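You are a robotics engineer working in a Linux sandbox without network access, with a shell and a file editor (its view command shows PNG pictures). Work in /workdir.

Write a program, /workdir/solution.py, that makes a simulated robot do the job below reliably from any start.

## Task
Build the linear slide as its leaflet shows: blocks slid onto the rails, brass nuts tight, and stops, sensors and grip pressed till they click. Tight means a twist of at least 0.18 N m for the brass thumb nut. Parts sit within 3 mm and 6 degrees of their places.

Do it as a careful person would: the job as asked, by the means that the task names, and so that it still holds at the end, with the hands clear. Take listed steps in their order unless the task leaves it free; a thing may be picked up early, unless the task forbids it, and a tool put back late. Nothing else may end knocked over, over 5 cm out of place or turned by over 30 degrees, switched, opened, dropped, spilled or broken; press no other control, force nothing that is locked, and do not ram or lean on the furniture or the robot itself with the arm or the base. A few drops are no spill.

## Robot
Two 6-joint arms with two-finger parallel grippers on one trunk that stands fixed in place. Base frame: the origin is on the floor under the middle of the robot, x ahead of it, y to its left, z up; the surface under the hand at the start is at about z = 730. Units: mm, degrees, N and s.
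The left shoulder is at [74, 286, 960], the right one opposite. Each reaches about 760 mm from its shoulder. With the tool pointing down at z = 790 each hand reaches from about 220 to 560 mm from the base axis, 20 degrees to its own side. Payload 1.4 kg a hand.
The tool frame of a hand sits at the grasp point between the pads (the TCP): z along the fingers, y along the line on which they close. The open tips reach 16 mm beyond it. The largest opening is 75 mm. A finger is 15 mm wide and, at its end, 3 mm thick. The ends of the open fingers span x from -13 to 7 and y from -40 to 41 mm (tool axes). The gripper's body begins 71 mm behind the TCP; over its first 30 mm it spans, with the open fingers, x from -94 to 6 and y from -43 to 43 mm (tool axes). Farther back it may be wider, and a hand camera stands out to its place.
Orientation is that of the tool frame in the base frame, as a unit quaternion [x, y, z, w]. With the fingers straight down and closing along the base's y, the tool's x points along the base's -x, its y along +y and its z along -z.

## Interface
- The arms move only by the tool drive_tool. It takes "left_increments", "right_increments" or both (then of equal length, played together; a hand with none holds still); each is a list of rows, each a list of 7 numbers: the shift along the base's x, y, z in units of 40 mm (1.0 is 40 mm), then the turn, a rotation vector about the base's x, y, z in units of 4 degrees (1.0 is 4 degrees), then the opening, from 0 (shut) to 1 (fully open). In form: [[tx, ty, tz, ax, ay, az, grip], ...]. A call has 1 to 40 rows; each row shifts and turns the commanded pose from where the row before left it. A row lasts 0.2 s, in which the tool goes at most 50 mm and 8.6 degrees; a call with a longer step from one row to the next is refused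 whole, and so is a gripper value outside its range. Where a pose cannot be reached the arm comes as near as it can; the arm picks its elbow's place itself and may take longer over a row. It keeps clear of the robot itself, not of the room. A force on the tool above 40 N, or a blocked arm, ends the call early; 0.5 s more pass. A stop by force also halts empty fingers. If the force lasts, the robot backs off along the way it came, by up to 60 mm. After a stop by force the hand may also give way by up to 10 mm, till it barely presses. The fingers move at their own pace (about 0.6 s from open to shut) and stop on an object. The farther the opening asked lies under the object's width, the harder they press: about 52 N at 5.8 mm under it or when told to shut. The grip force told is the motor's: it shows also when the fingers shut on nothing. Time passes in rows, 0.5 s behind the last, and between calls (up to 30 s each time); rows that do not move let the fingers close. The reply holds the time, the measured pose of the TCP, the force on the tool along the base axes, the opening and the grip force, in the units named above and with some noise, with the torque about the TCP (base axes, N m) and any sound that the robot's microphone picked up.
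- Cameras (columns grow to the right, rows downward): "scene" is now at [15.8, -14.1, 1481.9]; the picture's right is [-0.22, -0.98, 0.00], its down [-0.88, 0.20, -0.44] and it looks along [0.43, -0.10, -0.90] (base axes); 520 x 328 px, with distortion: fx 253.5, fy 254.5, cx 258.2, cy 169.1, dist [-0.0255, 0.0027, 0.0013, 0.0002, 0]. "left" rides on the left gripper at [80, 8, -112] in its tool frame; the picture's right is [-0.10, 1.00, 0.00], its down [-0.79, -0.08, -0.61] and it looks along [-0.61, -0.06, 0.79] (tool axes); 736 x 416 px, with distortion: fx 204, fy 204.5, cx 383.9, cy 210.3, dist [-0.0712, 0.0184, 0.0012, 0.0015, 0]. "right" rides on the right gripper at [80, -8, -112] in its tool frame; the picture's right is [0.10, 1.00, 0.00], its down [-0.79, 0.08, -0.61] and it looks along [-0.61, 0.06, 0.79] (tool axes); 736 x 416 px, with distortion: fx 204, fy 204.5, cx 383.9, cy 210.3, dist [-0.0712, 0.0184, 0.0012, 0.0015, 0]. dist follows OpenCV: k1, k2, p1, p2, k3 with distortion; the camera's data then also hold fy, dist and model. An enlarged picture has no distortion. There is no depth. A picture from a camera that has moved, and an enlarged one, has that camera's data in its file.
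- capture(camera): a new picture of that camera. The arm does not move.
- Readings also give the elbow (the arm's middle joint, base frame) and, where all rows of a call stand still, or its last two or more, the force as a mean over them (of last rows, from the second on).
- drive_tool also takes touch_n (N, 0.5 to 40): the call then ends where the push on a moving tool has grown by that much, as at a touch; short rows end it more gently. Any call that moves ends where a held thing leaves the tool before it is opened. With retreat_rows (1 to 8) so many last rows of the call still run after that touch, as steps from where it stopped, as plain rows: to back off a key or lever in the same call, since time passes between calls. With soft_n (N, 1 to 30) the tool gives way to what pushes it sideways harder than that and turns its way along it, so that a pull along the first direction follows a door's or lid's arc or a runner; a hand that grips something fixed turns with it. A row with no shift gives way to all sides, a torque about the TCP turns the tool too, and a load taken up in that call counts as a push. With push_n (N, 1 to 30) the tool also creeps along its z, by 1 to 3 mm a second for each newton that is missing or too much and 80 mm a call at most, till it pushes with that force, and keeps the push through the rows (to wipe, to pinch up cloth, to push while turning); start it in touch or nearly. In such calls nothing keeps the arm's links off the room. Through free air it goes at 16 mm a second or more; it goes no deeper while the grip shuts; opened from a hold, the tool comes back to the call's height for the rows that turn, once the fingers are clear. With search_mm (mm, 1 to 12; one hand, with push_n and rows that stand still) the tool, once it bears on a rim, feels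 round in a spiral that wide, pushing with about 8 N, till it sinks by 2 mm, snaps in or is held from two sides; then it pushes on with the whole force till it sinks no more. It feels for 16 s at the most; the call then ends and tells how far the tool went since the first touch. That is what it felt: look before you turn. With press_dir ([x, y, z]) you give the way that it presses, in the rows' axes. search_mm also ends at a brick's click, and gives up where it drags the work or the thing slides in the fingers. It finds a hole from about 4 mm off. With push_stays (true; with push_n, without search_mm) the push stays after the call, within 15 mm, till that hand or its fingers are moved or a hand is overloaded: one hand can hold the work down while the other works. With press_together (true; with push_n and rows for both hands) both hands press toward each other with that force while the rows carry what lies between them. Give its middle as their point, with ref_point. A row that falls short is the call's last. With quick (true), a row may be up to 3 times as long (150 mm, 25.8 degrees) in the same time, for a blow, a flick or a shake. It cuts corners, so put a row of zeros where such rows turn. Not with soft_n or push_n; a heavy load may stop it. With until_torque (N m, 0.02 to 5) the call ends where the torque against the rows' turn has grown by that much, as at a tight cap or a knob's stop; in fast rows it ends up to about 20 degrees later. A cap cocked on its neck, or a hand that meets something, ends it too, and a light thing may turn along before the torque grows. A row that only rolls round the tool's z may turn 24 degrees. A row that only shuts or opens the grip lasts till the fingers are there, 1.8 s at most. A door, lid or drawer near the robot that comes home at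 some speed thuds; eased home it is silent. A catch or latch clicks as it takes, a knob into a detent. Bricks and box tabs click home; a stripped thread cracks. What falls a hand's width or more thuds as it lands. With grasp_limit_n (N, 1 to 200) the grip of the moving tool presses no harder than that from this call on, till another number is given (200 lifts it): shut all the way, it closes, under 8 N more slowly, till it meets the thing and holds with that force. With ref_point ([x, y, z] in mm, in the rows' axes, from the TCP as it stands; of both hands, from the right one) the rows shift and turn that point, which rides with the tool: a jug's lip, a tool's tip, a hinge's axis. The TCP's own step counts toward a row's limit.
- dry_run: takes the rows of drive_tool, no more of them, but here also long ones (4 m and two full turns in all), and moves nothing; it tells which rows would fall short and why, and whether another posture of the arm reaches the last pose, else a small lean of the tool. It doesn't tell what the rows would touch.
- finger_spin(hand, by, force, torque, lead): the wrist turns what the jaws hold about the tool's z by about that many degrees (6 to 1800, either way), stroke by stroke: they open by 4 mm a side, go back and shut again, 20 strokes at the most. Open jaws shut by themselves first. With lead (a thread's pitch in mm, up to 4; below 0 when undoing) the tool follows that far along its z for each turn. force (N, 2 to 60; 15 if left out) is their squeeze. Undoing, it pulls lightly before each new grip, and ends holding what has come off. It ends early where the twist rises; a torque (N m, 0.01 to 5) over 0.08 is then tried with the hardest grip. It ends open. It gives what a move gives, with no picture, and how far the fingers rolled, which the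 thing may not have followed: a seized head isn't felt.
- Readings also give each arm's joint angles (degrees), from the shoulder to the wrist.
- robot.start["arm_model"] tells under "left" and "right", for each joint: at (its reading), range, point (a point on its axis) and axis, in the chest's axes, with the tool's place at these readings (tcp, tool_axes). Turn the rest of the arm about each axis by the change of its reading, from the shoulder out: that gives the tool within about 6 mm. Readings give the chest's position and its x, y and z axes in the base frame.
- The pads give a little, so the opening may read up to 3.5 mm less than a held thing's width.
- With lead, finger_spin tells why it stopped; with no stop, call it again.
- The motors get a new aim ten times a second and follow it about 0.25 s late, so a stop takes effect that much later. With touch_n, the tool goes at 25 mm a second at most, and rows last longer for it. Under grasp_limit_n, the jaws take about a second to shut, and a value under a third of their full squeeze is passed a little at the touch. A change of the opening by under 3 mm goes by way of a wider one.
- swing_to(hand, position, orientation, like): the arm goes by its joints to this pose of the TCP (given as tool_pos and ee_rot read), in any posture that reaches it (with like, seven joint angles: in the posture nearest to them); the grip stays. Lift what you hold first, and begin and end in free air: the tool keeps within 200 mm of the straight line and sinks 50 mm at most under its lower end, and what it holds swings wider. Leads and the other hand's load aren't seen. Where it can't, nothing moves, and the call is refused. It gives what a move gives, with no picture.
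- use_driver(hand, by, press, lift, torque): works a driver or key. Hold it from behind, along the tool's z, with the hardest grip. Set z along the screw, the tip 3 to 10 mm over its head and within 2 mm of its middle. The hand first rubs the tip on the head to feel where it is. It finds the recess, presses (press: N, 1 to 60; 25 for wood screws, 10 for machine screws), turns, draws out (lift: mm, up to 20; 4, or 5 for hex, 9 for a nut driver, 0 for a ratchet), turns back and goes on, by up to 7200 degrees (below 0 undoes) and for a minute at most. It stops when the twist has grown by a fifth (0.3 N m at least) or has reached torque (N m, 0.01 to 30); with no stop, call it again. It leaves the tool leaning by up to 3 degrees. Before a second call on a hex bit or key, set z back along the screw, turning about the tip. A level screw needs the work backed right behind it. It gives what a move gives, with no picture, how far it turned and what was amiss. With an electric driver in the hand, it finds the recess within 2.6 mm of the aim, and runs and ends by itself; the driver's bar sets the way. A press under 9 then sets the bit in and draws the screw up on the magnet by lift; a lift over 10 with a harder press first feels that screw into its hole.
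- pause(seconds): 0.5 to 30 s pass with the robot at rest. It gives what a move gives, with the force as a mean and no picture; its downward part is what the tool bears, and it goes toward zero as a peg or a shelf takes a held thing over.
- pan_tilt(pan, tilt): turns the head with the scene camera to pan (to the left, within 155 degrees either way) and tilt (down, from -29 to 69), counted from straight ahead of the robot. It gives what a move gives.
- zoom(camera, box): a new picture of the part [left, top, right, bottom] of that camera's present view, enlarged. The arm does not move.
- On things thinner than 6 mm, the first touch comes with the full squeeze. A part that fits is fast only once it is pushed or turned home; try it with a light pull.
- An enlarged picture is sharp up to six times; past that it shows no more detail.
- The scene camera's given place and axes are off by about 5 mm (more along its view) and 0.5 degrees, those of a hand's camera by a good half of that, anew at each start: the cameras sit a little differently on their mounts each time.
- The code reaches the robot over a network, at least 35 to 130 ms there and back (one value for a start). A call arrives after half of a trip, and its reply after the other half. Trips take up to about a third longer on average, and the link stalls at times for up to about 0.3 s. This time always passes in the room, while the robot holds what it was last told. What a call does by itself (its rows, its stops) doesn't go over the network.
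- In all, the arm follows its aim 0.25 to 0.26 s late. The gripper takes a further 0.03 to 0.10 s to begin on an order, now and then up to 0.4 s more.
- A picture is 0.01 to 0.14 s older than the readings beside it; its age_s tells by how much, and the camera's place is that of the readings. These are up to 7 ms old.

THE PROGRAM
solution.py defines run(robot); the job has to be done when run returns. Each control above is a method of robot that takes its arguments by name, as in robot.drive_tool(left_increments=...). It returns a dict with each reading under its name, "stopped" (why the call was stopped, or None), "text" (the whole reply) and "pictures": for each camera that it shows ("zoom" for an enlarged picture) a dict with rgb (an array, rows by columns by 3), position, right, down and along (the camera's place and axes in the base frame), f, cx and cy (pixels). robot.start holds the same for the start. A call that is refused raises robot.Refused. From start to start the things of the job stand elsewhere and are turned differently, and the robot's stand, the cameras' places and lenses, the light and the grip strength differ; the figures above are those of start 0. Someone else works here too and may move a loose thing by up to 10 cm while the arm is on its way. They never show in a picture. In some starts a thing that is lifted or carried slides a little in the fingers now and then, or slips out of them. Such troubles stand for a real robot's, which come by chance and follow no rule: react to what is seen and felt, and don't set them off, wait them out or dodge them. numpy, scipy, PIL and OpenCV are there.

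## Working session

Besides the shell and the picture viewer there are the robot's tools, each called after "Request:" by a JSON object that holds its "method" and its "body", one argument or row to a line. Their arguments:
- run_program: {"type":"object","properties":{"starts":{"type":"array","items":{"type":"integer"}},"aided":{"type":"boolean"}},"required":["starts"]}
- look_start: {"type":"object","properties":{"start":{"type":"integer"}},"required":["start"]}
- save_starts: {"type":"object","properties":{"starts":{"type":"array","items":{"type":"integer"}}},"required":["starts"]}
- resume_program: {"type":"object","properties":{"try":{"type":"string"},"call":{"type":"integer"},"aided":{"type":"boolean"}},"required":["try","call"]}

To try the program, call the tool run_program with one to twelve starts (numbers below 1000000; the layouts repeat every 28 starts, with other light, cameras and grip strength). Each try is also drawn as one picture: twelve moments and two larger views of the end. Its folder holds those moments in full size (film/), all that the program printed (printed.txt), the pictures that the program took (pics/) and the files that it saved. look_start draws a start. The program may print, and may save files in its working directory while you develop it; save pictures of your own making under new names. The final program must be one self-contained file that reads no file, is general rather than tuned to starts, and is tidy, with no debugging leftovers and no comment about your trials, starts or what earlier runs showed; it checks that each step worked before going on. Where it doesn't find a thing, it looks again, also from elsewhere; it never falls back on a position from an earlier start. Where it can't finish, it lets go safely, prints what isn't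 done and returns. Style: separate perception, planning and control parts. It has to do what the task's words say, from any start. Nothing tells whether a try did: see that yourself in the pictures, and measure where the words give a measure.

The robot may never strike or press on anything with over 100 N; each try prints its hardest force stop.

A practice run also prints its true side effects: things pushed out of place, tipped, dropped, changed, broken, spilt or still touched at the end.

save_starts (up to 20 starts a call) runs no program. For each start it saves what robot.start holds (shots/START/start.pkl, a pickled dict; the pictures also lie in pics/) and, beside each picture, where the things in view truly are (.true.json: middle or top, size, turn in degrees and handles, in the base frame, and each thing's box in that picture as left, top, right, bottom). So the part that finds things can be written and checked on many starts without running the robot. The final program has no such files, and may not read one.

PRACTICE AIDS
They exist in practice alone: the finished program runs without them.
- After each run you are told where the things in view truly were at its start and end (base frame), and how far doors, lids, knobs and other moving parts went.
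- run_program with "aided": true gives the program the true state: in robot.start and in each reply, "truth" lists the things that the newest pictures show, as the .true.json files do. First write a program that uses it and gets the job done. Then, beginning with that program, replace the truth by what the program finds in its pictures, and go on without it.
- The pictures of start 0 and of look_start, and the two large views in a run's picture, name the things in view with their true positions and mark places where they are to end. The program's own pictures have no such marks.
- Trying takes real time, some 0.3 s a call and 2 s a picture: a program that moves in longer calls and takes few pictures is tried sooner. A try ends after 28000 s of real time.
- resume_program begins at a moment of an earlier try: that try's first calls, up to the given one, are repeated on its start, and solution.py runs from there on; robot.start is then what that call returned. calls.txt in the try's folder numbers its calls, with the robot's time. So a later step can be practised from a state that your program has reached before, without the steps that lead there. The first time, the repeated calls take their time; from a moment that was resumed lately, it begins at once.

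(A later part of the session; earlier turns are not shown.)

```bash
cd /workdir && cat src/p8_skills.py
```

```text
# ---------------------------------------------------------------------------------------------------
# Control: handling parts
# ---------------------------------------------------------------------------------------------------

NUT_OPENING = 36.0


class Hands:
    """The skills of the two arms. One arm works at a time while the other is parked."""

    def __init__(self, robot, world, eyes):
        self.world, self.eyes = world, eyes
        self.arms = [Arm(robot, hand) for hand in HANDS]
        self.planner, self.working = Planner(world, self.arms), self.arms[0]

    def park(self, arm):
        goal = pose((200, arm.side * 550, 1000), tool_rotation(arm.side * 30 * DEG))
        if apart(arm.pose, goal) > 60:
            arm.follow(self.planner.route(arm, goal, arm.width), pace=45, free=False)

    def travel(self, arm, goal, opening=None):
        if arm is not self.working:
            self.park(self.working)
            self.working = arm
            arm.aim_anew()
        if opening is not None and arm.trunk_gaps(goal[None], arm.width)[0] < 40:
            arm.set_fingers(opening)
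        arm.follow(self.planner.route(arm, goal, opening or 0), pace=28 if arm.held else 42, opening=opening)
        arm.aim_anew()

    def lift_off(self, arm, part):
        arm.glide(raised(arm.pose, max(part.top + 12 - apply(arm.pose, TIP)[2], 12)), free=False)

    def pick(self, leg):
        arm, part = leg.arm, leg.part
        part.pose = leg.start
        opening = self.planner.opening(arm, part.pose @ leg.grasp, leg.hold.width, part)
        rise = part.top - apply(part.pose @ leg.grasp, TIP)[2] + 6
        self.travel(arm, raised(part.pose @ leg.grasp, rise + 24), opening)
        for height, across, level in ((rise, 1.8, 4), (0, 1.0, 1.5)):
            if not self.eyes.spot(arm, part) or apart(part.pose, leg.start) > 12:
                raise Lost(part, "is not where it was seen")
            arm.settle(raised(part.pose @ leg.grasp, height), across, level)
        if self.eyes.spot(arm, part):
            arm.settle(part.pose @ leg.grasp, 1.0, 1.8)
        arm.set_fingers(0)
        note(" closed", arm.width, leg.hold.width)  # dev
        if not max(leg.hold.width - (20 if leg.hold.rough else 5), 1.5) < arm.width < leg.hold.width + 2.5:
            arm.set_fingers(opening)
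            self.lift_off(arm, part)
            raise Lost(part, "was not caught between the fingers")
        planned = inv(leg.grasp)
        offset = twist_between(pose(PINCH), inv(arm.pose) @ part.pose @ leg.grasp @ pose(PINCH))
        arm.held, arm.in_hand = part, motion_about(PINCH, offset * (1, 0, 1, 0, 1, 0)) @ planned
        arm.taken_from = part.pose
        if part.kind is BLOCK and any(part.distance(apply(rail.pose, rail.shape.corners)).min() < 0
                                      for rail in self.world.fitted(RAIL)):
            x = self.world.along(part)
            arm.glide(shifted(arm.pose, self.world.bed.pose[:3, 0] * (math.copysign(ENTRY_X + 6, x) - x)), free=False)
        arm.glide(raised(arm.pose, 28), free=False)

    def let_go(self, arm):
        part, arm.held = arm.held, None
        arm.set_fingers(self.planner.opening(arm, arm.pose, arm.width + 1, part))
        self.lift_off(arm, part)

    def offer(self, arm, mouth, bearings, fine=True):
        """Holds the part just over the pose that mouth() gives, so that it will sink right onto it."""
        part = arm.held

        def over(height):
            way = arm.sinking_way(arm.in_hand[:3, 3])
            return shifted(mouth(), way * height / way[2]) @ inv(arm.in_hand)

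        def look():
            view = self.eyes.look(arm, mouth()[:3, 3], 90 + part.kind.size * 0.6)
            if not (bearings(arm, view) & self.eyes.see_held(arm, view)):
                view = self.eyes.look(arm)
                bearings(arm, view)
                self.eyes.see_held(arm, view)

        high = raised(mouth() @ inv(arm.in_hand), 20)
        if apart(arm.pose, high) < 25 and norm(twist_between(arm.pose, high)[3:]) < 20 * DEG:
            arm.glide(high, free=False)
        else:
            self.travel(arm, high)
        look()
        arm.glide(over(6))
        if not fine:
            return
        look()
        reach = part.kind.size * 0.3 * bool(part.kind.folds)
        for attempt in range(16):
            at = arm.in_hand[:3, 3]
            way, miss = arm.sinking_way(at), twist_between(part.pose, mouth())
            height, across = -miss[2], norm(miss[:3] - way * miss[2] / way[2])
            note(" offer", miss[:3], miss[3:] / DEG, "across %.2f" % across)  # dev
            if across > 6 or norm(miss[3:5]) * max(part.kind.size, 80) > 4.5:
                arm.glide(over(8), free=False)
            elif not 1.5 < height < 9:
                arm.trim(arm.shoulder_step(height - 4.5))
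            elif across + abs(miss[5]) * reach > 0.45 + reach / 200 + attempt / 20:
                arm.trim(arm.wrist_step(miss, at, way, reach > 0))
            else:
                break

    def set_down(self, arm, at, fine=False):
        """Puts the held part down on the level ground under a pose."""
        part = arm.held
        at = raised(at, self.world.ground(at[:3, 3]) - apply(at, part.shape.corners)[:, 2].min())
        self.offer(arm, lambda: at, self.eyes.see_slide, fine)
        arm.dip(part.pose[2, 3] - at[2, 3] + 2)
        note(" down", twist_between(at, part.pose)[:3])  # dev
        self.let_go(arm)
        part.pose = settled(part, self.world)

    def insert(self, arm, seat, depth, bearings):
        """Lowers the held part by depth onto its pins or into its hole; seat() gives the pose in which it ends."""
        part = arm.held

        def left():
            return part.pose[2, 3] - seat()[2, 3]

        for _ in range(5):
            self.offer(arm, lambda: raised(seat(), depth), bearings)
            arm.clicked = False
            arm.dip(left() - depth + 5)
            note(" dipped", twist_between(raised(seat(), depth), part.pose)[:3])  # dev
            if left() > depth - 1.5:
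                arm.dip(8)
            for aside in ((0, 0), (1.6, 0), (-1.6, 0), (0, 1.3), (0, -1.3), (3, 0), (-3, 0)):
                if left() < depth - 1.5:
                    break
                note(" rub", twist_between(raised(seat(), depth), part.pose)[:3] @ rot_z(heading_of(arm.pose)), aside)  # dev
                miss = twist_between(part.pose, shifted(seat(), rot_z(heading_of(arm.pose))[:, :2] @ aside))
                arm.trim(arm.wrist_step(miss, arm.in_hand[:3, 3], UP, bool(part.kind.folds)), loaded=True)
            if 0 < left() < depth - 1.5:
                arm.glide(raised(arm.pose, -left() - 1), pace=6.0, free=False)
            if part.kind is NUT:
                self.turn(arm, part, arm.pose, 0, required(self.planner.stroke(part, arm), "start the nut")[2], 3)
            for wiggle in (0, 2):
                note(" sunk", twist_between(seat(), part.pose)[:3], wiggle)  # dev
                if arm.clicked or not 2 < left() < depth - 1.5:
                    break
                arm.press(6, wiggle * DEG)
            view = self.eyes.look(arm, part.pose[:3, 3], 90 + part.kind.size * 0.6)
            bearings(arm, view)
            self.eyes.see_held(arm, view)
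            miss = twist_between(seat(), part.pose)
            note(" in", miss[:3], miss[3:] / DEG)  # dev
            if arm.clicked or (miss[2] < max(depth - 5, depth / 2) and norm(miss[:2]) < 4.5 and tilt_of(part.pose) < 0.15):
                return
            arm.glide(raised(arm.pose, depth - miss[2] + 10), free=False)
        raise Trouble(f"the {part.kind.name} does not go in")

    def click(self, arm):
        """Presses harder and harder until a click is heard."""
        for force in (10, 15, 20):
            if not arm.clicked:
                arm.press(force)
                note(" pressed", force, arm.clicked, apply(arm.pose, PINCH))  # dev
        return arm.clicked

    def press_home(self, part, height):
        """Presses with the shut fingertips on a part that stands too high; tells whether it clicked."""
        top = np.r_[part.middle[:2], part.top + height]
        arm, tool = required(self.planner.toucher(top + 3 * UP, part), f"press on the {part.kind.name}")
        self.travel(arm, raised(tool, 18), 0)
        self.eyes.see_slide(arm, self.eyes.look(arm, top, 140))
        arm.settle(tool, 1.5, 2.5)
        arm.clicked = False
        arm.dip(apply(arm.pose, TIP)[2] - top[2] + 1)
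        clicked = self.click(arm)
        self.lift_off(arm, part)
        return clicked

    def push(self, part, shift, opening, depths, see, fine=False):
        """Pushes a part along with the fingertips; see(arm) looks where it is."""
        arm, tool = required(self.planner.pusher(part, shift, opening, depths), f"push the {part.kind.name}")
        behind, goal, way = inv(part.pose) @ tool, part.middle + shift, unit(shift)
        self.travel(arm, raised(tool, part.top + 15 - apply(tool, TIP)[2]), opening)
        for height, across, level in ((max(depths) + 3, 2, 4), (0, 1.5, 1.5)):
            if not (see(arm) or part.fitted):
                raise Lost(part, "is not where it was seen")
            arm.settle(raised(part.pose @ behind, height), across, level)

        def gap():
            """How far the fingers are from the part along the way; below 0 if they would be in it."""
            steps = np.arange(-100, 40, 0.5)
            level = raised(arm.pose, (part.pose @ behind - arm.pose)[2] @ (*TIP, 1))
            touch = part.gaps(np.array([shifted(level, way * step) for step in steps]), gripper_balls(round(arm.width)))
            return steps[np.argmax(touch < max(touch.min(), 0) + 0.01)]

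        arm.shove(part.pose @ behind, way * (max(gap(), 0) + (goal - part.middle) @ way))
        part.pose = shifted(part.pose, -way * min(gap(), 0))
        note(" pushed", goal - part.middle, "tip z", apply(arm.pose, TIP)[2] - part.pose[2, 3])  # dev
        for _ in range(12 if fine else 0):
            by = (goal - part.middle) @ way if see(arm) else 0
            if not 0.5 < by < 20:
                break
            by, before = by * 0.85, apply(arm.pose, TIP)
            arm.trim(arm.wrist_step(np.r_[way * by, 0, 0, 0], TIP, UP, False), loaded=True)
            part.pose = shifted(part.pose, way * max((apply(arm.pose, TIP) - before) @ way, 0))
        arm.glide(shifted(arm.pose, 6 * UP - 6 * way), free=False)
        self.lift_off(arm, part)
        if not (see(arm) or part.fitted):
            raise Lost(part, "did not go where it was pushed")

    def square_up(self):
        """Pushes the carriage to the middle of each rail, so that the table stands square to them."""
        world, eyes = self.world, self.eyes
        table, bed = world.fitted(TABLE)[0], world.bed.pose

        def off_middle(block):
            side = math.copysign(RAIL_Y, apply(inv(table.pose), block.middle)[1])
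            return apply(inv(bed) @ table.pose, (0, side, 0))[0]

        def see(looker):
            seen = eyes.see_slide(looker, eyes.look(looker, table.middle, 190))
            note(" square", [round(off_middle(b), 1) for b in world.fitted(BLOCK)])  # dev
            return seen

        see(self.working)
        for _ in range(4):
            by = -max(map(off_middle, world.fitted(BLOCK)), key=abs)
            if abs(by) < 1.0:
                break
            nuts = [nut for nut in world.fitted(NUT) if off_middle(nut) == -by]
            nuts = [nut for nut in sorted(nuts, key=lambda nut: world.along(nut) * by)
                    if self.planner.pusher(nut, bed[:3, 0] * by, 0, (7,))]
            if nuts:
                self.push(nuts[0], bed[:3, 0] * by, 0, (7,), see, fine=True)

    def turn(self, arm, nut, tool, start, end, force=0.0):
        """Swings the tool round a nut between two clockwise angles from a pose, while it presses down."""
        arc = [turned(tool, -UP * angle, nut.middle) for angle in np.linspace(start, end, 25)[1:]]
        arm.follow([arm.calibration.joints(T) for T in arc], 18, free=False, force=-UP * force)

    def reach_for(self, nut):
        """Brings a hand over a nut; gives the arm, its grasp at the start of a stroke, and the stroke's angle."""
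        arm, tool, sweep = required(self.planner.stroke(nut), "turn the nut")
        note("strokes", arm.hand, -math.asin(tool[2, 0]) / DEG, heading_of(tool) / DEG, sweep / DEG)  # dev
        self.travel(arm, raised(tool, 22), NUT_OPENING)
        return arm, inv(nut.pose) @ tool, sweep

    def run_down(self, nut):
        """Turns a nut down to the table with a light grip."""
        arm, grasp, sweep = self.reach_for(nut)
        left = self.eyes.turn_left(arm, nut)
        while left > 45 * DEG:
            count = math.ceil(left / sweep)
            angle = left / count
            for _ in range(min(max(count - 2, 2), 5, count)):
                arm.settle(nut.pose @ grasp, 2.5, 2.5)
                arm.set_fingers(0, grasp_limit_n=15)
                self.turn(arm, nut, nut.pose @ grasp, 0, angle, 0.5)
                nut.pose = raised(nut.pose, -PITCH * angle / (2 * math.pi))
                arm.set_fingers(NUT_OPENING, grasp_limit_n=200)
                self.turn(arm, nut, nut.pose @ grasp, angle, 0)
            before, left = left, self.eyes.turn_left(arm, nut)
            if left > before - angle / 2:
                break
        self.lift_off(arm, nut)
        required(left < 2 * math.pi, "run the nut down")

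    def tighten(self, nut):
        """Turns a nut on in small steps with a firm grip until it is tight."""
        arm, grasp, sweep = self.reach_for(nut)
        most = 0.0
        for _ in range(math.ceil(500 * DEG / sweep)):
            self.eyes.turn_left(arm, nut)
            arm.settle(nut.pose @ grasp, 1.2, 1.8)
            arm.set_fingers(0, grasp_limit_n=200)
            angle, twist = 0.0, most
            while angle < sweep - 6 * DEG and most < TWIST_AIM and (most < TWIST_LEAST or twist > most - 0.04):
                step = (12 if twist < 0.14 else 5) * DEG
                self.turn(arm, nut, nut.pose @ grasp, angle, angle + step)
                angle, twist = angle + step, arm.twist() * (arm.width > 22)
                most = max(most, twist)
                note(" turned %.0f twist %.2f" % (angle / DEG, twist), arm.width, apply(arm.pose, PINCH) - nut.pose[:3, 3], arm.robot.last[arm.hand + "_grip_force"])  # dev
            arm.set_fingers(NUT_OPENING)
            if most > TWIST_LEAST:
                break
            self.turn(arm, nut, nut.pose @ grasp, angle, 0)
        self.lift_off(arm, nut)
        required(most > TWIST_LEAST, "tighten the nut")

    def stand_clear(self):
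        """After a trouble: lifts the hands from the work, and puts down what they hold."""
        for arm in self.arms:
            if arm.held is None and arm.opening < arm.width - 1.5:
                arm.set_fingers(arm.width + 7, grasp_limit_n=200)
            if apply(arm.pose, TIP)[2] < MAT_Z + 110:
                ahead = 30 if arm.trunk_gaps(arm.pose[None], arm.width)[0] < 20 else 0
                arm.glide(shifted(arm.pose, (ahead, 0, 40)), pace=20, free=False)
            if arm.held is not None:
                self.set_down(arm, self.planner.resting_place(arm))
```

```bash
cd /workdir && cat src/p7_plan.py
```

```text
# ---------------------------------------------------------------------------------------------------
# Planning
# ---------------------------------------------------------------------------------------------------

LEANS = np.arange(-180, 180, 5) * DEG
HEADINGS = np.arange(-180, 180, 15) * DEG
REGRASP_COST, RAKE_COST = 5.0, 7.0
# The opening of fingers that rake a part, and the depths below its top at which their tips may be.
RAKE = (9, (4, 7, 10))


def lack(value, liked, least):
    """0 for a value that is at least as large as liked, rising to 1 at the least one allowed, and endless below."""
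    return np.where(value < least, np.inf, np.clip((liked - value) / (liked - least), 0, 1) ** 2)


@functools.lru_cache(None)
def grasps_of(kind):
    """A kind's holds from all their sides, and for each the tool's poses in the part's frame at all leans."""
    sides = [(hold, heading * DEG) for hold in kind.holds
             for heading in (range(0, 180, 15) if hold.axis is None else
                             range(90 * (hold.axis == "x"), 360 if kind.folds else 180, 180))]
    tools = [[pose(hold.centre, tool_rotation(heading, lean)) @ pose(-PINCH) for lean in LEANS]
             for hold, heading in sides]
    return [hold for hold, _ in sides], np.array(tools)


def alike(kind, at):
    """The poses in which a part looks as it does in the given one."""
    if kind.folds:
        spins = np.arange(kind.folds) * 2 * math.pi / kind.folds
    elif abs(at[2, 2]) > 0.97:
        spins = HEADINGS
    else:
        spins = math.atan2(at[2, 1], at[2, 0]) + np.array([0, math.pi])
    return np.array([at @ pose(R=rot_z(spin)) for spin in spins])


def stroke_costs(costs, axis):
    """From the costs at all headings, those of clockwise strokes from there over 1, 2, 3 ... steps."""
    worst = np.maximum.accumulate([np.roll(costs, steps, axis) for steps in range(15)])
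    return np.array([worst[steps] + 24 / steps - 2 for steps in range(1, 15)])


class Station:
    """A pose at which a part is taken or left, with the cost of each grasp there by arm, side and lean."""

    def __init__(self, planner, kind, at, role, part=None):
        self.role, self.poses = role, alike(kind, at)
        holds, self.grasps = grasps_of(kind)
        things = [*planner.world.things(part), Thing(kind, at)]
        things[-1].fitted = True
        costs = np.full((len(planner.arms), len(holds), len(self.poses), len(LEANS)), np.inf)
        for side, hold in enumerate(holds):
            tools = self.poses[:, None] @ self.grasps[side]
            usable = (tools[..., 2, 2] < -0.42) & (np.abs(tools[..., 2, 1]) < 0.26) & (role != "site" or not hold.rough)
            opening = hold.width + (4 if role == "site" else 8)
            for a, arm in enumerate(planner.arms):
                costs[a, side][usable] = planner.cost(arm, tools[usable], opening, things) + hold.cost / 2
        if role == "site" and kind is NUT:
            costs = stroke_costs(costs, 2).min(0)
        self.choice, self.taking = costs.argmin(2), costs.min(2)
        self.tips = np.arange(-4, 5) if role == "ground" and kind.size < 65 else np.zeros(1, int)
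        tipped = np.array([np.roll(self.taking, -tip, -1) + 0.15 * tip ** 2 for tip in self.tips])
        self.tip, self.leaving = self.tips[tipped.argmin(0)], tipped.min(0)

    def left_at(self, index):
        """The pose in which a grasp leaves the part; on the ground it may be tipped a little."""
        a, side, lean = index
        level = (lean + self.tip[index]) % len(LEANS)
        return self.poses[self.choice[a, side, level]] @ self.grasps[side, level] @ inv(self.grasps[side, lean])


class Leg:
    """One carry of a part: to its site, to a hole of the holder, or to the ground."""

    def __init__(self, planner, part, start, end, onward):
        costs = start.taking + end.leaving + onward
        index = np.unravel_index(costs.argmin(), costs.shape)
        self.part, self.arm, self.cost, self.role = part, planner.arms[index[0]], costs[index], end.role
        self.hold, self.grasp = grasps_of(part.kind)[0][index[1]], start.grasps[index[1:]]
        self.start, self.end, self.taking = start.poses[start.choice[index]], end.left_at(index), start.taking[index]


class Planner:
    def __init__(self, world, arms):
        self.world, self.arms = world, arms
        self.mishaps = []

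    def avoid(self, arm):
        """Makes plans shy of the pose in which an arm has just had trouble."""
        self.mishaps.append((arm, arm.pose))

    def effort(self, arm, tools):
        """How awkward poses are for an arm."""
        offsets, cost = arm.calibration.state[Calibration.OFFSET], 0
        for rise in (40, 0):
            q, spare = arm.kinematics.inverse(arm.calibration.unplaced(raised(tools, rise)))
            room = arm.kinematics.room(q - offsets) / DEG
            cost = np.maximum(cost, 4 * lack(spare, 35, 3) + 4 * lack(room, 20, 4))
        for at in (at for who, at in self.mishaps if who is arm):
            off = np.sum((tools - at)[:, :2, 3] ** 2, 1) / 50 ** 2 + np.sum((tools - at)[:, :3, :3] ** 2, (1, 2)) / 0.25
            cost = cost + 3 * np.exp(-off)
        lever = tools[:, :2, :3] @ (PINCH - (-44, 0, -166))
        return cost + np.sum(lever ** 2, -1) / 90 ** 2 + (q[:, 4] / 1.3) ** 2 + (q[:, 5] / 3) ** 2

    def cost(self, arm, tools, opening, things):
        """How awkward and how cramped poses of a gripper are; endless where they cannot be had."""
        cost, balls = self.effort(arm, tools), gripper_balls(round(opening))
        cost += 2 * lack((apply_all(tools, balls[:, :3])[..., 2] - balls[:, 3]).min(1) - MAT_Z, 4, 1)
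        for thing in things:
            near = np.flatnonzero(np.isfinite(cost))
            near = near[thing.gaps(tools[near], COARSE_BALLS) < opening / 2]
            if len(near):
                firm = thing.fitted or thing.kind in (BED, HOLDER)
                cost[near] += 3 * lack(thing.gaps(tools[near], balls), *((4, 0.3) if firm else (12, 1.5)))
        near = np.flatnonzero(np.isfinite(cost) & (TRUNK.gaps(tools, COARSE_BALLS) < opening / 2 + 40))
        if len(near):
            gaps = [arm.trunk_gaps(raised(tools[near], rise), opening) for rise in (0, 8)]
            cost[near] += 7 * lack(np.minimum(*gaps), 28, 6) + 3 * lack(TRUNK.gaps(tools[near], SIGHT_BALLS), 12, 3)
        return cost

    def opening(self, arm, tool, width, part):
        """The opening that leaves most room both to a part of this width and to what is around it."""
        def room(gap):
            balls = gripper_balls(round(width + 2 * gap))
            return gap / 50 + min(gap, max(arm.trunk_gaps(tool[None], width + 2 * gap)[0] - 16, 4 - gap / 25),
                                  *(thing.gaps(tool[None], balls)[0] for thing in things))

        low = apply(tool, TIP)[2] - 1
        things = [thing for thing in self.world.things(part) if thing.top > low and thing.kind is not BED]
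        return min(width + 2 * max((2, 3, 4, 6, 9), key=room), FULL_OPENING)

    def free_spots(self, kind):
        """Places on the mat with room around them, spread out, and those that both arms reach well first."""
        world, spots = self.world, []
        grid = np.array([(x, y, MAT_Z + 8) for x in range(260, 600, 20) for y in range(-400, 401, 20)], float)
        room = np.min([thing.distance(grid) for thing in world.things()] + [[world.on_mat(p) + 15 for p in grid]], 0)
        room -= 70 if kind is TABLE else min(kind.size / 2, 25)
        far = np.hypot(grid[:, 0] - 300, grid[:, 1] * 0.7) / 8 - np.minimum(room, 50)
        for i in np.argsort(far):
            if room[i] > 15 and all(norm(grid[i] - spot) > 110 for spot in spots):
                spots.append(grid[i])
        return spots[:5]

    def stopovers(self, kind):
        """Stations at which a part can be left in order to take it anew."""
        world, stations = self.world, []
        rests = kind.rests[:3]
        if kind is STOP:
            rests = rests[1:]
            for x in HOLDER_HOLES if world.holder is not None else ():
                at = world.holder.pose @ pose((x, 0, HOLDER_TOP - PIN_LENGTH))
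                if all(part.distance(apply(at, kind.middle)) > 20 for part in world.loose()):
                    stations.append(Station(self, kind, at, "holder"))
        if kind is not STOP and all(tilt_of(part.pose) < 0.5 for part in world.loose(kind)):
            rests = rests[:1]
        for spot, rest in itertools.product(self.free_spots(kind), rests):
            period = 360 if abs(rest[2, 2]) < 0.9 else 360 // kind.folds if kind.folds else 1
            for yaw in range(0, period, 30):
                at = flat_pose(spot[0], spot[1], MAT_Z, yaw * DEG) @ rest
                if all(thing.gaps(at[None], kind.balls)[0] > 10 for thing in world.things()):
                    stations.append(Station(self, kind, at, "ground"))
        return stations

    def next_leg(self, parts, site):
        """The first carry of the cheapest way to bring one of the parts to a pose, or None."""
        kind = parts[0].kind
        starts = [(part, Station(self, kind, part.pose, "start", part)) for part in parts]
        ends = {Station(self, kind, site, "site", parts[0] if len(parts) == 1 else None): 0.0}

        def cheapest():
            return min((Leg(self, part, start, end, onward) for part, start in starts for end, onward in ends.items()),
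                       key=lambda leg: leg.cost)

        if cheapest().cost > REGRASP_COST + 2:
            stopovers = self.stopovers(kind)
            for _ in range(3):
                onward = np.min([end.leaving + cost for end, cost in ends.items()], 0)
                ends.update({station: (station.taking + onward).min() + REGRASP_COST for station in stopovers})
        leg = cheapest()
        return leg if np.isfinite(leg.cost) else None

    def resting_place(self, arm):
        """A pose on the free mat in which an arm can leave what it holds."""
        part, others = arm.held, self.world.things(arm.held)
        poses = np.array([flat_pose(spot[0], spot[1], 0, heading) @ pose(R=part.pose[:3, :3])
                          for spot in self.free_spots(part.kind) for heading in HEADINGS] + [arm.taken_from])
        poses[:, 2, 3] += MAT_Z - apply_all(poses, part.shape.corners)[..., 2].min(1)
        cost = self.cost(arm, poses @ inv(arm.in_hand), arm.width + 8, others)
        cost += lack(np.min([thing.gaps(poses, part.kind.balls) for thing in others], 0), 20, 2)
        required(np.isfinite(cost.min()), "reach a free place")
        return poses[cost.argmin()]

    def best_pose(self, tools, opening, things, extra=0.0, limit=np.inf):
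        """The cheapest arm and pose, or None. An extra cost may be given for each arm and pose."""
        costs = np.array([self.cost(arm, tools, opening, things) for arm in self.arms]) + extra
        a, i = np.unravel_index(costs.argmin(), costs.shape)
        return (self.arms[a], tools[i]) if costs[a, i] < limit else None

    def pusher(self, part, shift, opening, depths):
        """An arm and a pose with the fingertips behind a part, so deep below its top, from which to push it."""
        way, body = unit(shift), Thing(part.kind, part.pose)
        body.fitted = True
        rear = part.middle + UP * part.kind.volumes[0][5]
        while body.distance(rear - 2 * UP) < 0:
            rear = rear - way / 2
        along, others = math.atan2(way[1], way[0]), self.world.things(part)
        spots = [(back, depth) for back in (6, 9, 13, 18, 24) for depth in depths]
        tips = np.array([pose(rear - way * back - UP * depth) for back, depth in spots])
        for rolls, limit in (((0,), 6), ((0, -0.3, 0.3, -0.6, 0.6, -0.8, 0.8, -1, 1), np.inf)):
            turns = np.array(list(itertools.product(HEADINGS, LEANS[29:49:2], rolls)))
            grasps = np.array([pose(R=tool_rotation(along + heading, lean, roll)) for heading, lean, roll in turns])
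            tools = (tips[:, None] @ grasps @ pose(-TIP)).reshape(-1, 4, 4)
            askew = (np.abs(np.sin(turns[:, 0])) + np.abs(turns[:, 2])) * opening / 8 + 4 * np.abs(turns[:, 2])
            extra = (np.dot(spots, (1, -3))[:, None] / 8 + askew + np.abs(np.sin(2 * turns[:, 0])) / 2).ravel()
            ends = np.array([self.cost(arm, shifted(tools, shift), opening, others) for arm in self.arms])
            best = self.best_pose(tools, opening, [*others, body], ends + extra, limit)
            if best:
                return best
        return None

    def rake(self, part):
        """A shift by which a part that is hard to take can be pushed to where that is easier, or None."""
        kind, others, options = part.kind, self.world.things(part), []
        headings, lengths = (HEADINGS[::6], (35, 55, 100, 150)) if kind.size > 100 else (HEADINGS[::2], (30, 55))
        for heading, length in itertools.product(headings, lengths):
            shift = rot_z(yaw_of(part.pose) + heading)[:, 0] * length
            poses = np.array([shifted(raised(part.pose, 2), shift * share) for share in np.linspace(0, 1, 12)])
            gaps = np.array([thing.gaps(poses, kind.balls) for thing in others])
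            if np.all(gaps.min(1) > np.minimum(gaps[:, 0], 4) - 2) and self.world.on_mat(part.middle + shift) > 0:
                options.append((Station(self, kind, poses[-1], "start", part).taking.min() + length / 60, shift))
        limit = Station(self, kind, part.pose, "start", part).taking.min() - 2
        return next((shift for cost, shift in sorted(options, key=lambda option: option[0])
                     if cost < limit and self.pusher(part, shift, *RAKE)), None)

    def toucher(self, point, without):
        """An arm and a pose that bring the shut fingertips to a point."""
        tools = np.array([pose(point, tool_rotation(heading, lean)) @ pose(-TIP)
                          for heading in HEADINGS for lean in LEANS[30:48]])
        return self.best_pose(tools, 0, self.world.things(without))

    def stroke(self, nut, arm=None):
        """An arm, a pose and an angle for turning a nut clockwise; from where it stands if an arm is given."""
        hold, options = NUT.holds[0], []
        centre, things = apply(nut.pose, hold.centre), self.world.things(nut)
        tools = [pose(centre, tool_rotation(0, lean)) @ pose(-PINCH) for lean in LEANS[37:48]]
        for turner, tool in itertools.product(self.arms, tools) if arm is None else [(arm, arm.pose)]:
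            around = np.array([turned(tool, UP * spin, centre) for spin in HEADINGS + math.pi])
            costs = self.cost(turner, around, hold.width + 8, things)
            costs = stroke_costs(costs, 0) if arm is None else stroke_costs(np.r_[0, costs[1:]], 0)[:, :1]
            steps, first = np.unravel_index(costs.argmin(), costs.shape)
            options.append((costs.min(), turner, around[first], (steps + 1) * 15 * DEG))
        cost, *best = min(options, key=lambda option: option[0])
        return best if np.isfinite(cost) else None

    def route(self, arm, goal, opening):
        """A joint path that goes up, over everything and down to a goal."""
        world, calibration = self.world, arm.calibration
        opening = max(opening, arm.width)
        balls = gripper_balls(round(opening))
        if arm.held is not None:
            load = arm.held.kind.balls
            balls = np.vstack([balls, np.c_[apply(arm.in_hand, load[:, :3]), load[:, 3]]])

        def lifted(T, height):
            lowest = (apply(T, balls[:, :3])[:, 2] - balls[:, 3]).min()
            return arm.skirting(raised(T, max(MAT_Z + height - lowest, 0)))

        best = (np.inf, None)
        for height, bow in itertools.product((30, 45, 60, 80, 100, 130, 180), (0, 70, -60, 140)):
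            cost = height / 40 + abs(bow) / 40
            if cost >= best[0]:
                continue
            first, last = (calibration.joints(lifted(T, height)) for T in (arm.pose, goal))
            shares = np.linspace(0, 1, int(np.abs((last - first) / (1, 1, 1, 2, 2, 3)).max() / (2 * DEG)) + 3)
            tools = [calibration.pose(first + share * (last - first)) for share in shares]
            inward = [unit((arm.kinematics.base - T[:3, 3]) * (1, 1, 0)) * bow for T in tools]
            tools = np.array([lifted(shifted(T, by * math.sin(share * math.pi)), height)
                              for T, by, share in zip(tools, inward, shares)])
            gaps = [thing.gaps(tools, balls).min() for thing in (TRUNK, *world.things(arm.held))]
            gaps.append(arm.trunk_gaps(tools, opening).min() + 4)
            gaps.append(3 * arm.kinematics.room(calibration.rough_joints(tools)).min() / DEG + 9)
            cost += np.sum(np.clip(18 - np.array(gaps), 0, None) ** 2) / 30
            if cost < best[0]:
                best = (cost, tools)
        tools = best[1]
        note("route", "%.1f" % best[0], "z %.0f" % tools[:, 2, 3].max(), level=int(best[0] < 6))  # dev
        return arm.line(tools[0]) + [calibration.joints(T) for T in tools[1:]] + arm.line(goal, tools[-1])
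```

```bash
cd /workdir && cat src/p5_arm.py
```

```text
# ---------------------------------------------------------------------------------------------------
# Control: one soft arm
# ---------------------------------------------------------------------------------------------------

class Trouble(Exception):
    """A step did not go as planned."""


class Stopped(Trouble):
    """The robot has ended a move by itself."""


class Lost(Trouble):
    """A part is not where it should be."""

    def __init__(self, part, how):
        super().__init__(f"the {part.kind.name} {how}")
        self.part = part


def required(result, task):
    if not result:
        raise Trouble(f"could not {task}")
    return result


class Calibration:
    """A Kalman filter that learns from pictures where the tool truly is for given joint readings."""

    OFFSET, BACKLASH, SAG, TOOL, BASE = np.s_[0:6], np.s_[6:12], np.s_[12:15], np.s_[15:21], np.s_[21:27]
    PLAY, DRIFT, PASSING = np.s_[27:33], np.s_[33:36], np.s_[27:36]
    SPREAD = np.r_[np.r_[1.2, 1.6, 2, 3, 2.5, 3, [0.07] * 6, 0.6, 0.6, 0.8] * DEG, [0.8] * 3, [0.4 * DEG] * 3,
                   6, 6, 1.5, np.r_[0.15, 0.15, 0.6, 0.12, 0.05, 0.05, 0.15, 0.15, 0.15] * DEG, [0.6] * 3]

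    def __init__(self, kinematics):
        self.kinematics = kinematics
        self.state, self.cov = np.zeros(36), np.diag(self.SPREAD ** 2)
        self.state[self.BACKLASH] = -np.array([0.18, 0.06, 0.02, 0.08, 0.05, 0.06]) * DEG
        self.side = np.zeros(6)

    def _loads(self, q):
        T, points, axes = self.kinematics.chain(q)
        return np.cross(axes[1:4], apply(T, (-44, 0, -100)) - points[1:4])[:, 2] / (-450, -280, -140)

    def _bent(self, q):
        x = self.state
        bent = q + x[self.OFFSET] + x[self.BACKLASH] * self.side + x[self.PLAY]
        bent[1:4] += x[self.SAG] * self._loads(q)
        return bent

    def pose(self, q):
        x = self.state
        T = self.kinematics.forward(self._bent(q)) @ nudged(np.eye(4), x[self.TOOL])
        return shifted(nudged(np.eye(4), x[self.BASE]) @ T, x[self.DRIFT])

    def jacobian(self, q, at=(0, 0, 0)):
        return self.kinematics.jacobian(self._bent(q), at)

    def unplaced(self, T):
        """Poses as the bare kinematics have them, without the errors at their two ends."""
        x = self.state
        return inv(nudged(np.eye(4), x[self.BASE])) @ shifted(T, -x[self.DRIFT]) @ inv(nudged(np.eye(4), x[self.TOOL]))

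    def rough_joints(self, T):
        q = self.kinematics.inverse(self.unplaced(T))[0] - self.state[self.OFFSET]
        q[..., 1:4] -= self.state[self.SAG] * self._loads(q.reshape(-1, 6).mean(0))
        return q

    def joints(self, T):
        """The readings at which the tool truly has a pose."""
        q = self.rough_joints(T)
        return q + self.kinematics.inverse(self.unplaced(T))[0] - self._bent(q)

    def moved(self, by):
        self.side = np.clip(self.side + by / (0.2 * DEG), -1, 1)
        kept = np.ones(36)
        kept[self.PASSING] = 0.98 * math.exp(-norm(by) / (20 * DEG))
        self.state = self.state * kept
        self.cov = self.cov * np.outer(kept, kept) + np.diag((1 - kept ** 2) * self.SPREAD ** 2)

    def rates(self, q, point):
        """The twist about a point that each state gives to the tool."""
        T = self.pose(q)
        J = self.jacobian(q, apply(inv(T), point))

        def lever(origin):
            return np.block([[np.eye(3), np.cross(np.eye(3), point - origin).T], [np.zeros((3, 3)), np.eye(3)]])

        return np.hstack([J, J * self.side, J[:, 1:4] * self._loads(q), lever(T[:3, 3]) @ np.kron(np.eye(2), T[:3, :3]),
                          lever(np.zeros(3)), J, np.eye(6)[:, :3]])

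    def learn(self, rates, expected, twist, left):
        """Takes in a measured twist whose covariance has shrunk from expected to left."""
        gain = self.cov @ rates.T @ np.linalg.inv(expected)
        self.state = self.state + gain @ twist
        self.cov = self.cov - gain @ (expected - left) @ gain.T
        self.cov = (self.cov + self.cov.T) / 2


class Arm:
    """Moves an arm joint by joint. A joint stays put until its aim leads it by enough to overcome its friction."""

    STIFFNESS = np.array([80, 80, 80, 10, 10, 10]) * 1000.0
    LEAST_STEP = np.array([0.1, 0.12, 0.15, 0.03, 0.04, 0.1]) * DEG
    LEADS = np.array([[-0.45, -1.9, -1.05, -0.95, -0.75, -0.85], [0.45, 1.35, 1.05, 0.95, 0.75, 0.85]]) * DEG

    def __init__(self, robot, hand):
        self.robot, self.hand, self.side = robot, hand, 1 if hand == "left" else -1
        self.kinematics = Kinematics(hand)
        self.calibration = Calibration(self.kinematics)
        self.leads = self.LEADS.copy()
        self.opening = self.width = robot.start[hand + "_gripper_width"]
        self.q = self._joints_in(robot.start)
        self.command = self.kinematics.forward(self.q)
        self.lens = View(robot.start["pictures"][hand])
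        self.told_mount = inv(self.command) @ self.lens.told
        self.mount = self.told_mount.copy()
        self.held = self.in_hand = self.taken_from = None
        self.aim, self.readings = self.q, robot.start[hand + "_joint angles"]
        self.clicked = self.astray = False

    @property
    def pose(self):
        return self.calibration.pose(self.q)

    def _joints_in(self, reply):
        """The joint readings, made finer by the reading of the tool's pose."""
        q = self.kinematics.from_readings(reply[self.hand + "_joint angles"])
        read = pose(reply[self.hand + "_tool_pos"], quat_matrix(reply[self.hand + "_ee_rot"]))
        weights = 1 / np.r_[[0.1] * 3, [0.05 * DEG] * 3, [0.03 * DEG] * 6]
        rates = np.vstack([self.kinematics.jacobian(q), np.eye(6)]) * weights[:, None]
        misses = np.r_[twist_between(self.kinematics.forward(q), read), np.zeros(6)] * weights
        return q + np.linalg.lstsq(rates, misses, rcond=None)[0]

    def arrive(self, q):
        self.calibration.moved(q - self.q)
        self.q = q
        self.carry_along()

    def carry_along(self):
        if self.held is not None:
            self.held.pose = self.pose @ self.in_hand

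    def bracing(self, q, force=(0, 0, 0)):
        """How far the aims must lead for the pinch to give a force and to bear its load."""
        torques = self.kinematics.jacobian(q, PINCH)[:3].T @ force
        if self.held is not None:
            middle = apply(self.in_hand, self.held.kind.middle)
            torques = torques + self.kinematics.jacobian(q, middle)[2] * self.held.kind.weight
        return torques / self.STIFFNESS

    def lead(self, ways):
        """The lead for joints that go up (1), go down (-1) or rest (0)."""
        return self.leads.mean(0) + np.asarray(ways) * (self.leads[1] - self.leads[0]) / 2

    def resting_aim(self):
        return self.q + self.lead(0) + self.bracing(self.q)

    def _take_in(self, reply):
        self.arrive(self._joints_in(reply))
        self.width, self.readings = reply[self.hand + "_gripper_width"], reply[self.hand + "_joint angles"]
        sounds = reply["text"].partition("heard:")[2].partition("\n")[0]
        self.clicked = (self.clicked or "snap" in sounds or "click" in sounds) and "pop" not in sounds
        sounds and note("HEARD", sounds)  # dev
        self.astray = bool(reply["stopped"]) or any(cue in reply["text"] for cue in ("out of reach", "the measured"))

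    def aim_anew(self):
        """Sets the robot's aim afresh to where the arm rests; any stop or shortfall leaves that aim unknown."""
        aim = self.resting_aim()
        command = self.kinematics.forward(aim)
        try:
            self._take_in(self.robot.swing_to(hand=self.hand, position=command[:3, 3].tolist(),
                                              orientation=quaternion(command).tolist(), like=list(self.readings)))
        except self.robot.Refused:
            note("RESYNC refused", self.astray)  # dev
            if not self.astray:
                return
            aim, command = self.q, self.kinematics.forward(self.q)
        note("RESYNC", not self.astray, (self.resting_aim() - aim) / DEG, level=int(not self.astray and norm(self.resting_aim() - aim) < 0.3 * DEG))  # dev
        self.aim, self.command = aim, command

    def play(self, aims, openings=None, **options):
        """Sends joint aims, one to a row, as rows of tool increments."""
        rows = []
        for aim, self.opening in zip(aims, np.broadcast_to(self.opening if openings is None else openings, len(aims))):
            goal = self.kinematics.forward(aim)
            step = twist_between(self.command, goal)
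            count = math.ceil(max(norm(step[:3]) / 49, norm(step[3:]) / (8.5 * DEG), 1))
            row = np.r_[step[:3] / 40 / count, step[3:] / (4 * DEG) / count, min(self.opening / FULL_OPENING, 1)]
            rows += [row.tolist()] * count
            self.aim, self.command = aim, goal
        for first in range(0, len(rows), 40):
            was_astray, lost = self.astray, None
            reply = self.robot.drive_tool(**{self.hand + "_increments": rows[first:first + 40]}, **options)
            self._take_in(reply)
            stop = reply["stopped"] or (self.astray and f"the {self.hand} arm fell short")
            if self.held is not None and (self.width < 1.5 or "left the tool" in (stop or "")):
                lost, self.held = self.held, None
            self.astray |= was_astray
            if self.astray:
                self.aim_anew()
            if lost is not None:
                raise Lost(lost, "slipped out of the fingers")
            if stop:
                raise Stopped(stop)

    def timed(self, path, pace):
        """Points of a joint path, at most pace mm apart and closer near its ends."""
        poses = [self.kinematics.forward(q) for q in path]
        steps = np.array([twist_between(a, b) for a, b in zip(poses, poses[1:])])
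        lengths = np.maximum(np.linalg.norm(steps[:, :3], axis=1) / pace,
                             np.linalg.norm(steps[:, 3:], axis=1) / (min(pace / 2, 8) * DEG))
        marks = np.r_[0, np.cumsum(lengths + 1e-9)]
        shares = [0.6, 0.2] if marks[-1] < 0.8 else [0.45] + [1.0] * math.ceil(marks[-1] - 1.2) + [0.55, 0.2]
        at = np.cumsum(shares) / sum(shares) * marks[-1]
        return np.column_stack([np.interp(at, marks, column) for column in np.transpose(path)])

    def follow(self, path, pace=12.0, opening=None, free=True, force=(0, 0, 0), tries=3):
        """Goes along a joint path, and in free air learns from where it ends how much lead each joint needs."""
        start = self.q
        path = np.vstack([start, path])
        idle = np.abs(path - start).max(0) < self.LEAST_STEP
        path[:, idle] = start[idle]
        ways, run, aims, last = np.zeros(6), np.zeros(6), [], start
        for q in self.timed(path, pace):
            step, last = q - last, q
            ways = np.where(np.abs(step) > np.where(ways == 0, 0, 0.03 * DEG), np.sign(step), ways)
            run = np.where(run * ways < 0, 0, run) + step
            aims.append(q + self.lead(ways) + self.bracing(q, force))
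        self.arrive(last - run)
        try:
            self.play(aims + aims[-1:], opening)
        except Stopped as stop:
            # At full stretch the lead alone can be taken for a blocked arm.
            note("STOPPED", stop, (last - self.q) / DEG)  # dev
            if "blocked" not in str(stop) or tries == 1:
                raise
            rest = path[np.linalg.norm(path[:-1] - self.q, axis=1).argmin() + 1:]
            if apart(self.kinematics.forward(last), self.kinematics.forward(self.q)) > 6:
                self.follow(rest, pace, opening, False, force, tries - 1)
            return
        note("follow", self.hand[0], "run", run / DEG, "miss", (last - self.q) / DEG, "lead", self.lead(ways) / DEG, "q", self.q / DEG, pace, free, self.held and self.held.kind.name, level=1)  # dev
        if free:
            miss = np.clip(last - self.q, -0.8 * DEG, 0.8 * DEG)
            for row, way in enumerate(SIGNS):
                self.leads[row] += np.where(ways == way, 0.25, 0.08 * np.abs(ways)) * miss * (1 if pace < 20 else 0.5)
            self.leads = np.clip(self.leads, self.LEADS - 0.6 * DEG, self.LEADS + 0.6 * DEG)

    def trim(self, step, loaded=False):
        """A small step of some joints. One that has stuck gets more lead; if loaded, the others keep up their push."""
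        rest = self.aim if loaded else self.resting_aim()
        fresh = self.q + self.lead(np.sign(step)) + self.bracing(self.q)
        kept = np.where(step > 0, np.maximum(fresh, self.aim), np.minimum(fresh, self.aim))
        aim, goal = np.where(np.abs(step) < self.LEAST_STEP, rest, kept + step), self.q + step
        with contextlib.suppress(Stopped):
            self.play([aim - step / 4, aim, aim])
        note("trim", self.hand[0], step / DEG, (goal - self.q) / DEG, (kept - fresh) / DEG, level=1)  # dev

    def trunk_gaps(self, tools, opening):
        """How far poses are from those that the controller refuses as too near the trunk. It goes by its readings."""
        read = np.array([self.kinematics.forward(q) for q in self.calibration.rough_joints(tools)])
        return TRUNK.gaps(read, guard_balls(round(opening)))

    def skirting(self, T):
        """A pose over the mat, moved ahead as far as it takes to pass the trunk."""
        margin = min(0.6 * (apply(T, TIP)[2] - MAT_Z - 12), 18)
        for _ in range(4 if T[0, 3] < 350 else 0):
            T = shifted(T, (max(margin - self.trunk_gaps(T[None], self.width)[0], 0), 0, 0))
        return T

    def line(self, goal, start=None):
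        """The joint path along a straight line."""
        start = self.pose if start is None else start
        count = int(max(apart(start, goal) / 8, norm(twist_between(start, goal)[3:]) / (5 * DEG))) + 1
        return [self.calibration.joints(self.skirting(between(start, goal, (i + 1) / count))) for i in range(count)]

    def glide(self, goal, **manner):
        self.follow(self.line(goal), **manner)

    def shove(self, start, shift):
        """Goes slowly from a pose by a shift, in stages, and gives up when the hand lags as if against a jam."""
        count = math.ceil(norm(shift) / 30)
        for stage in range(count):
            goal = shifted(start, shift * (stage + 1) / count)
            self.follow(self.line(goal), pace=8.0, free=False)
            note(" shove", twist_between(self.pose @ pose(TIP), goal @ pose(TIP))[:3])  # dev
            if apart(self.pose, goal) > 15:
                self.play([self.resting_aim()] * 2)
                break

    def wrist_step(self, miss, at, along, yaw_matters):
        """The wrist's turn that removes a miss of a tool point, as far as it lies across a direction."""
        across = np.eye(3) - np.outer(along, along)
        weights = np.zeros((6, 6))
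        weights[:3, :3] = across / 0.15
        weights[3:, 3:] = np.diag([1 / 1.5, 1 / 1.5, 1 / (0.15 if yaw_matters else 1.0)]) / DEG
        J = self.calibration.jacobian(self.q, at)
        return np.r_[0, 0, 0, np.linalg.lstsq(weights @ J[:, 3:], weights @ miss, rcond=None)[0]]

    def sinking_way(self, at):
        """The direction in which a tool point sinks when only the shoulder turns."""
        return unit(self.calibration.jacobian(self.q, at)[:3, 1])

    def shoulder_step(self, depth):
        """The turn of the shoulder alone that lowers the pinch by a depth."""
        return np.eye(6)[1] * -depth / self.calibration.jacobian(self.q, PINCH)[2, 1]

    def dip(self, depth):
        """Lowers the tool along the sinking way, on which no other joint can jerk it aside."""
        self.follow([self.q + self.shoulder_step(depth)], pace=4.0, free=False)

    def press(self, force, wiggle=0.0):
        """Builds up a downward force, holds it while the wrist may wiggle, and takes it off again."""
        rest = self.resting_aim()
        full = self.q + self.lead((0, 1, 0, 0, 0, 0)) + self.bracing(self.q, -UP * force)
        ramp = [rest + share * (full - rest) for share in np.linspace(0, 1, int(force / 5) + 3)[1:]]
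        swirl = [full + np.r_[0, 0, 0, math.cos(a), math.sin(a), 0] * wiggle for a in np.arange(0, 12.6, 1.05) if wiggle]
        with contextlib.suppress(Stopped):
            self.play(ramp + swirl + [full] * 2)
        note("  force", force, self.robot.last[self.hand + "_contact_force"], (full - self.q) / DEG, apply(self.pose, PINCH))  # dev
        self.play([(full + self.resting_aim()) / 2, self.resting_aim()])

    def twist(self):
        """The clockwise twist in N m that the hand gives about the upright, from the lag of its roll less friction."""
        lag = self.q[5] + self.LEADS[0, 5] - self.aim[5]
        return lag * self.STIFFNESS[5] / 1000 * -self.pose[2, 2]

    def set_fingers(self, opening, **options):
        self.play([self.resting_aim()] * 3, [self.opening, opening, opening], **options)

    def settle(self, goal, across, height, free=True):
        """Brings the pinch to a goal, first with the whole arm and then with the wrist, which moves more finely."""
        goal = self.skirting(goal)
        for _ in range(5):
            miss = twist_between(self.pose @ pose(PINCH), goal @ pose(PINCH))
            if abs(miss[2]) > height or norm(miss[:2]) > 6 or norm(miss[3:]) > 4 * DEG:
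                self.glide(goal, free=free)
            elif norm(miss[:2]) > across or abs(miss[5]) > 1.5 * DEG:
                self.trim(self.wrist_step(miss, PINCH, UP, True), loaded=not free)
            else:
                break
        note(" settle", twist_between(self.pose @ pose(PINCH), goal @ pose(PINCH))[:3], _)  # dev
```

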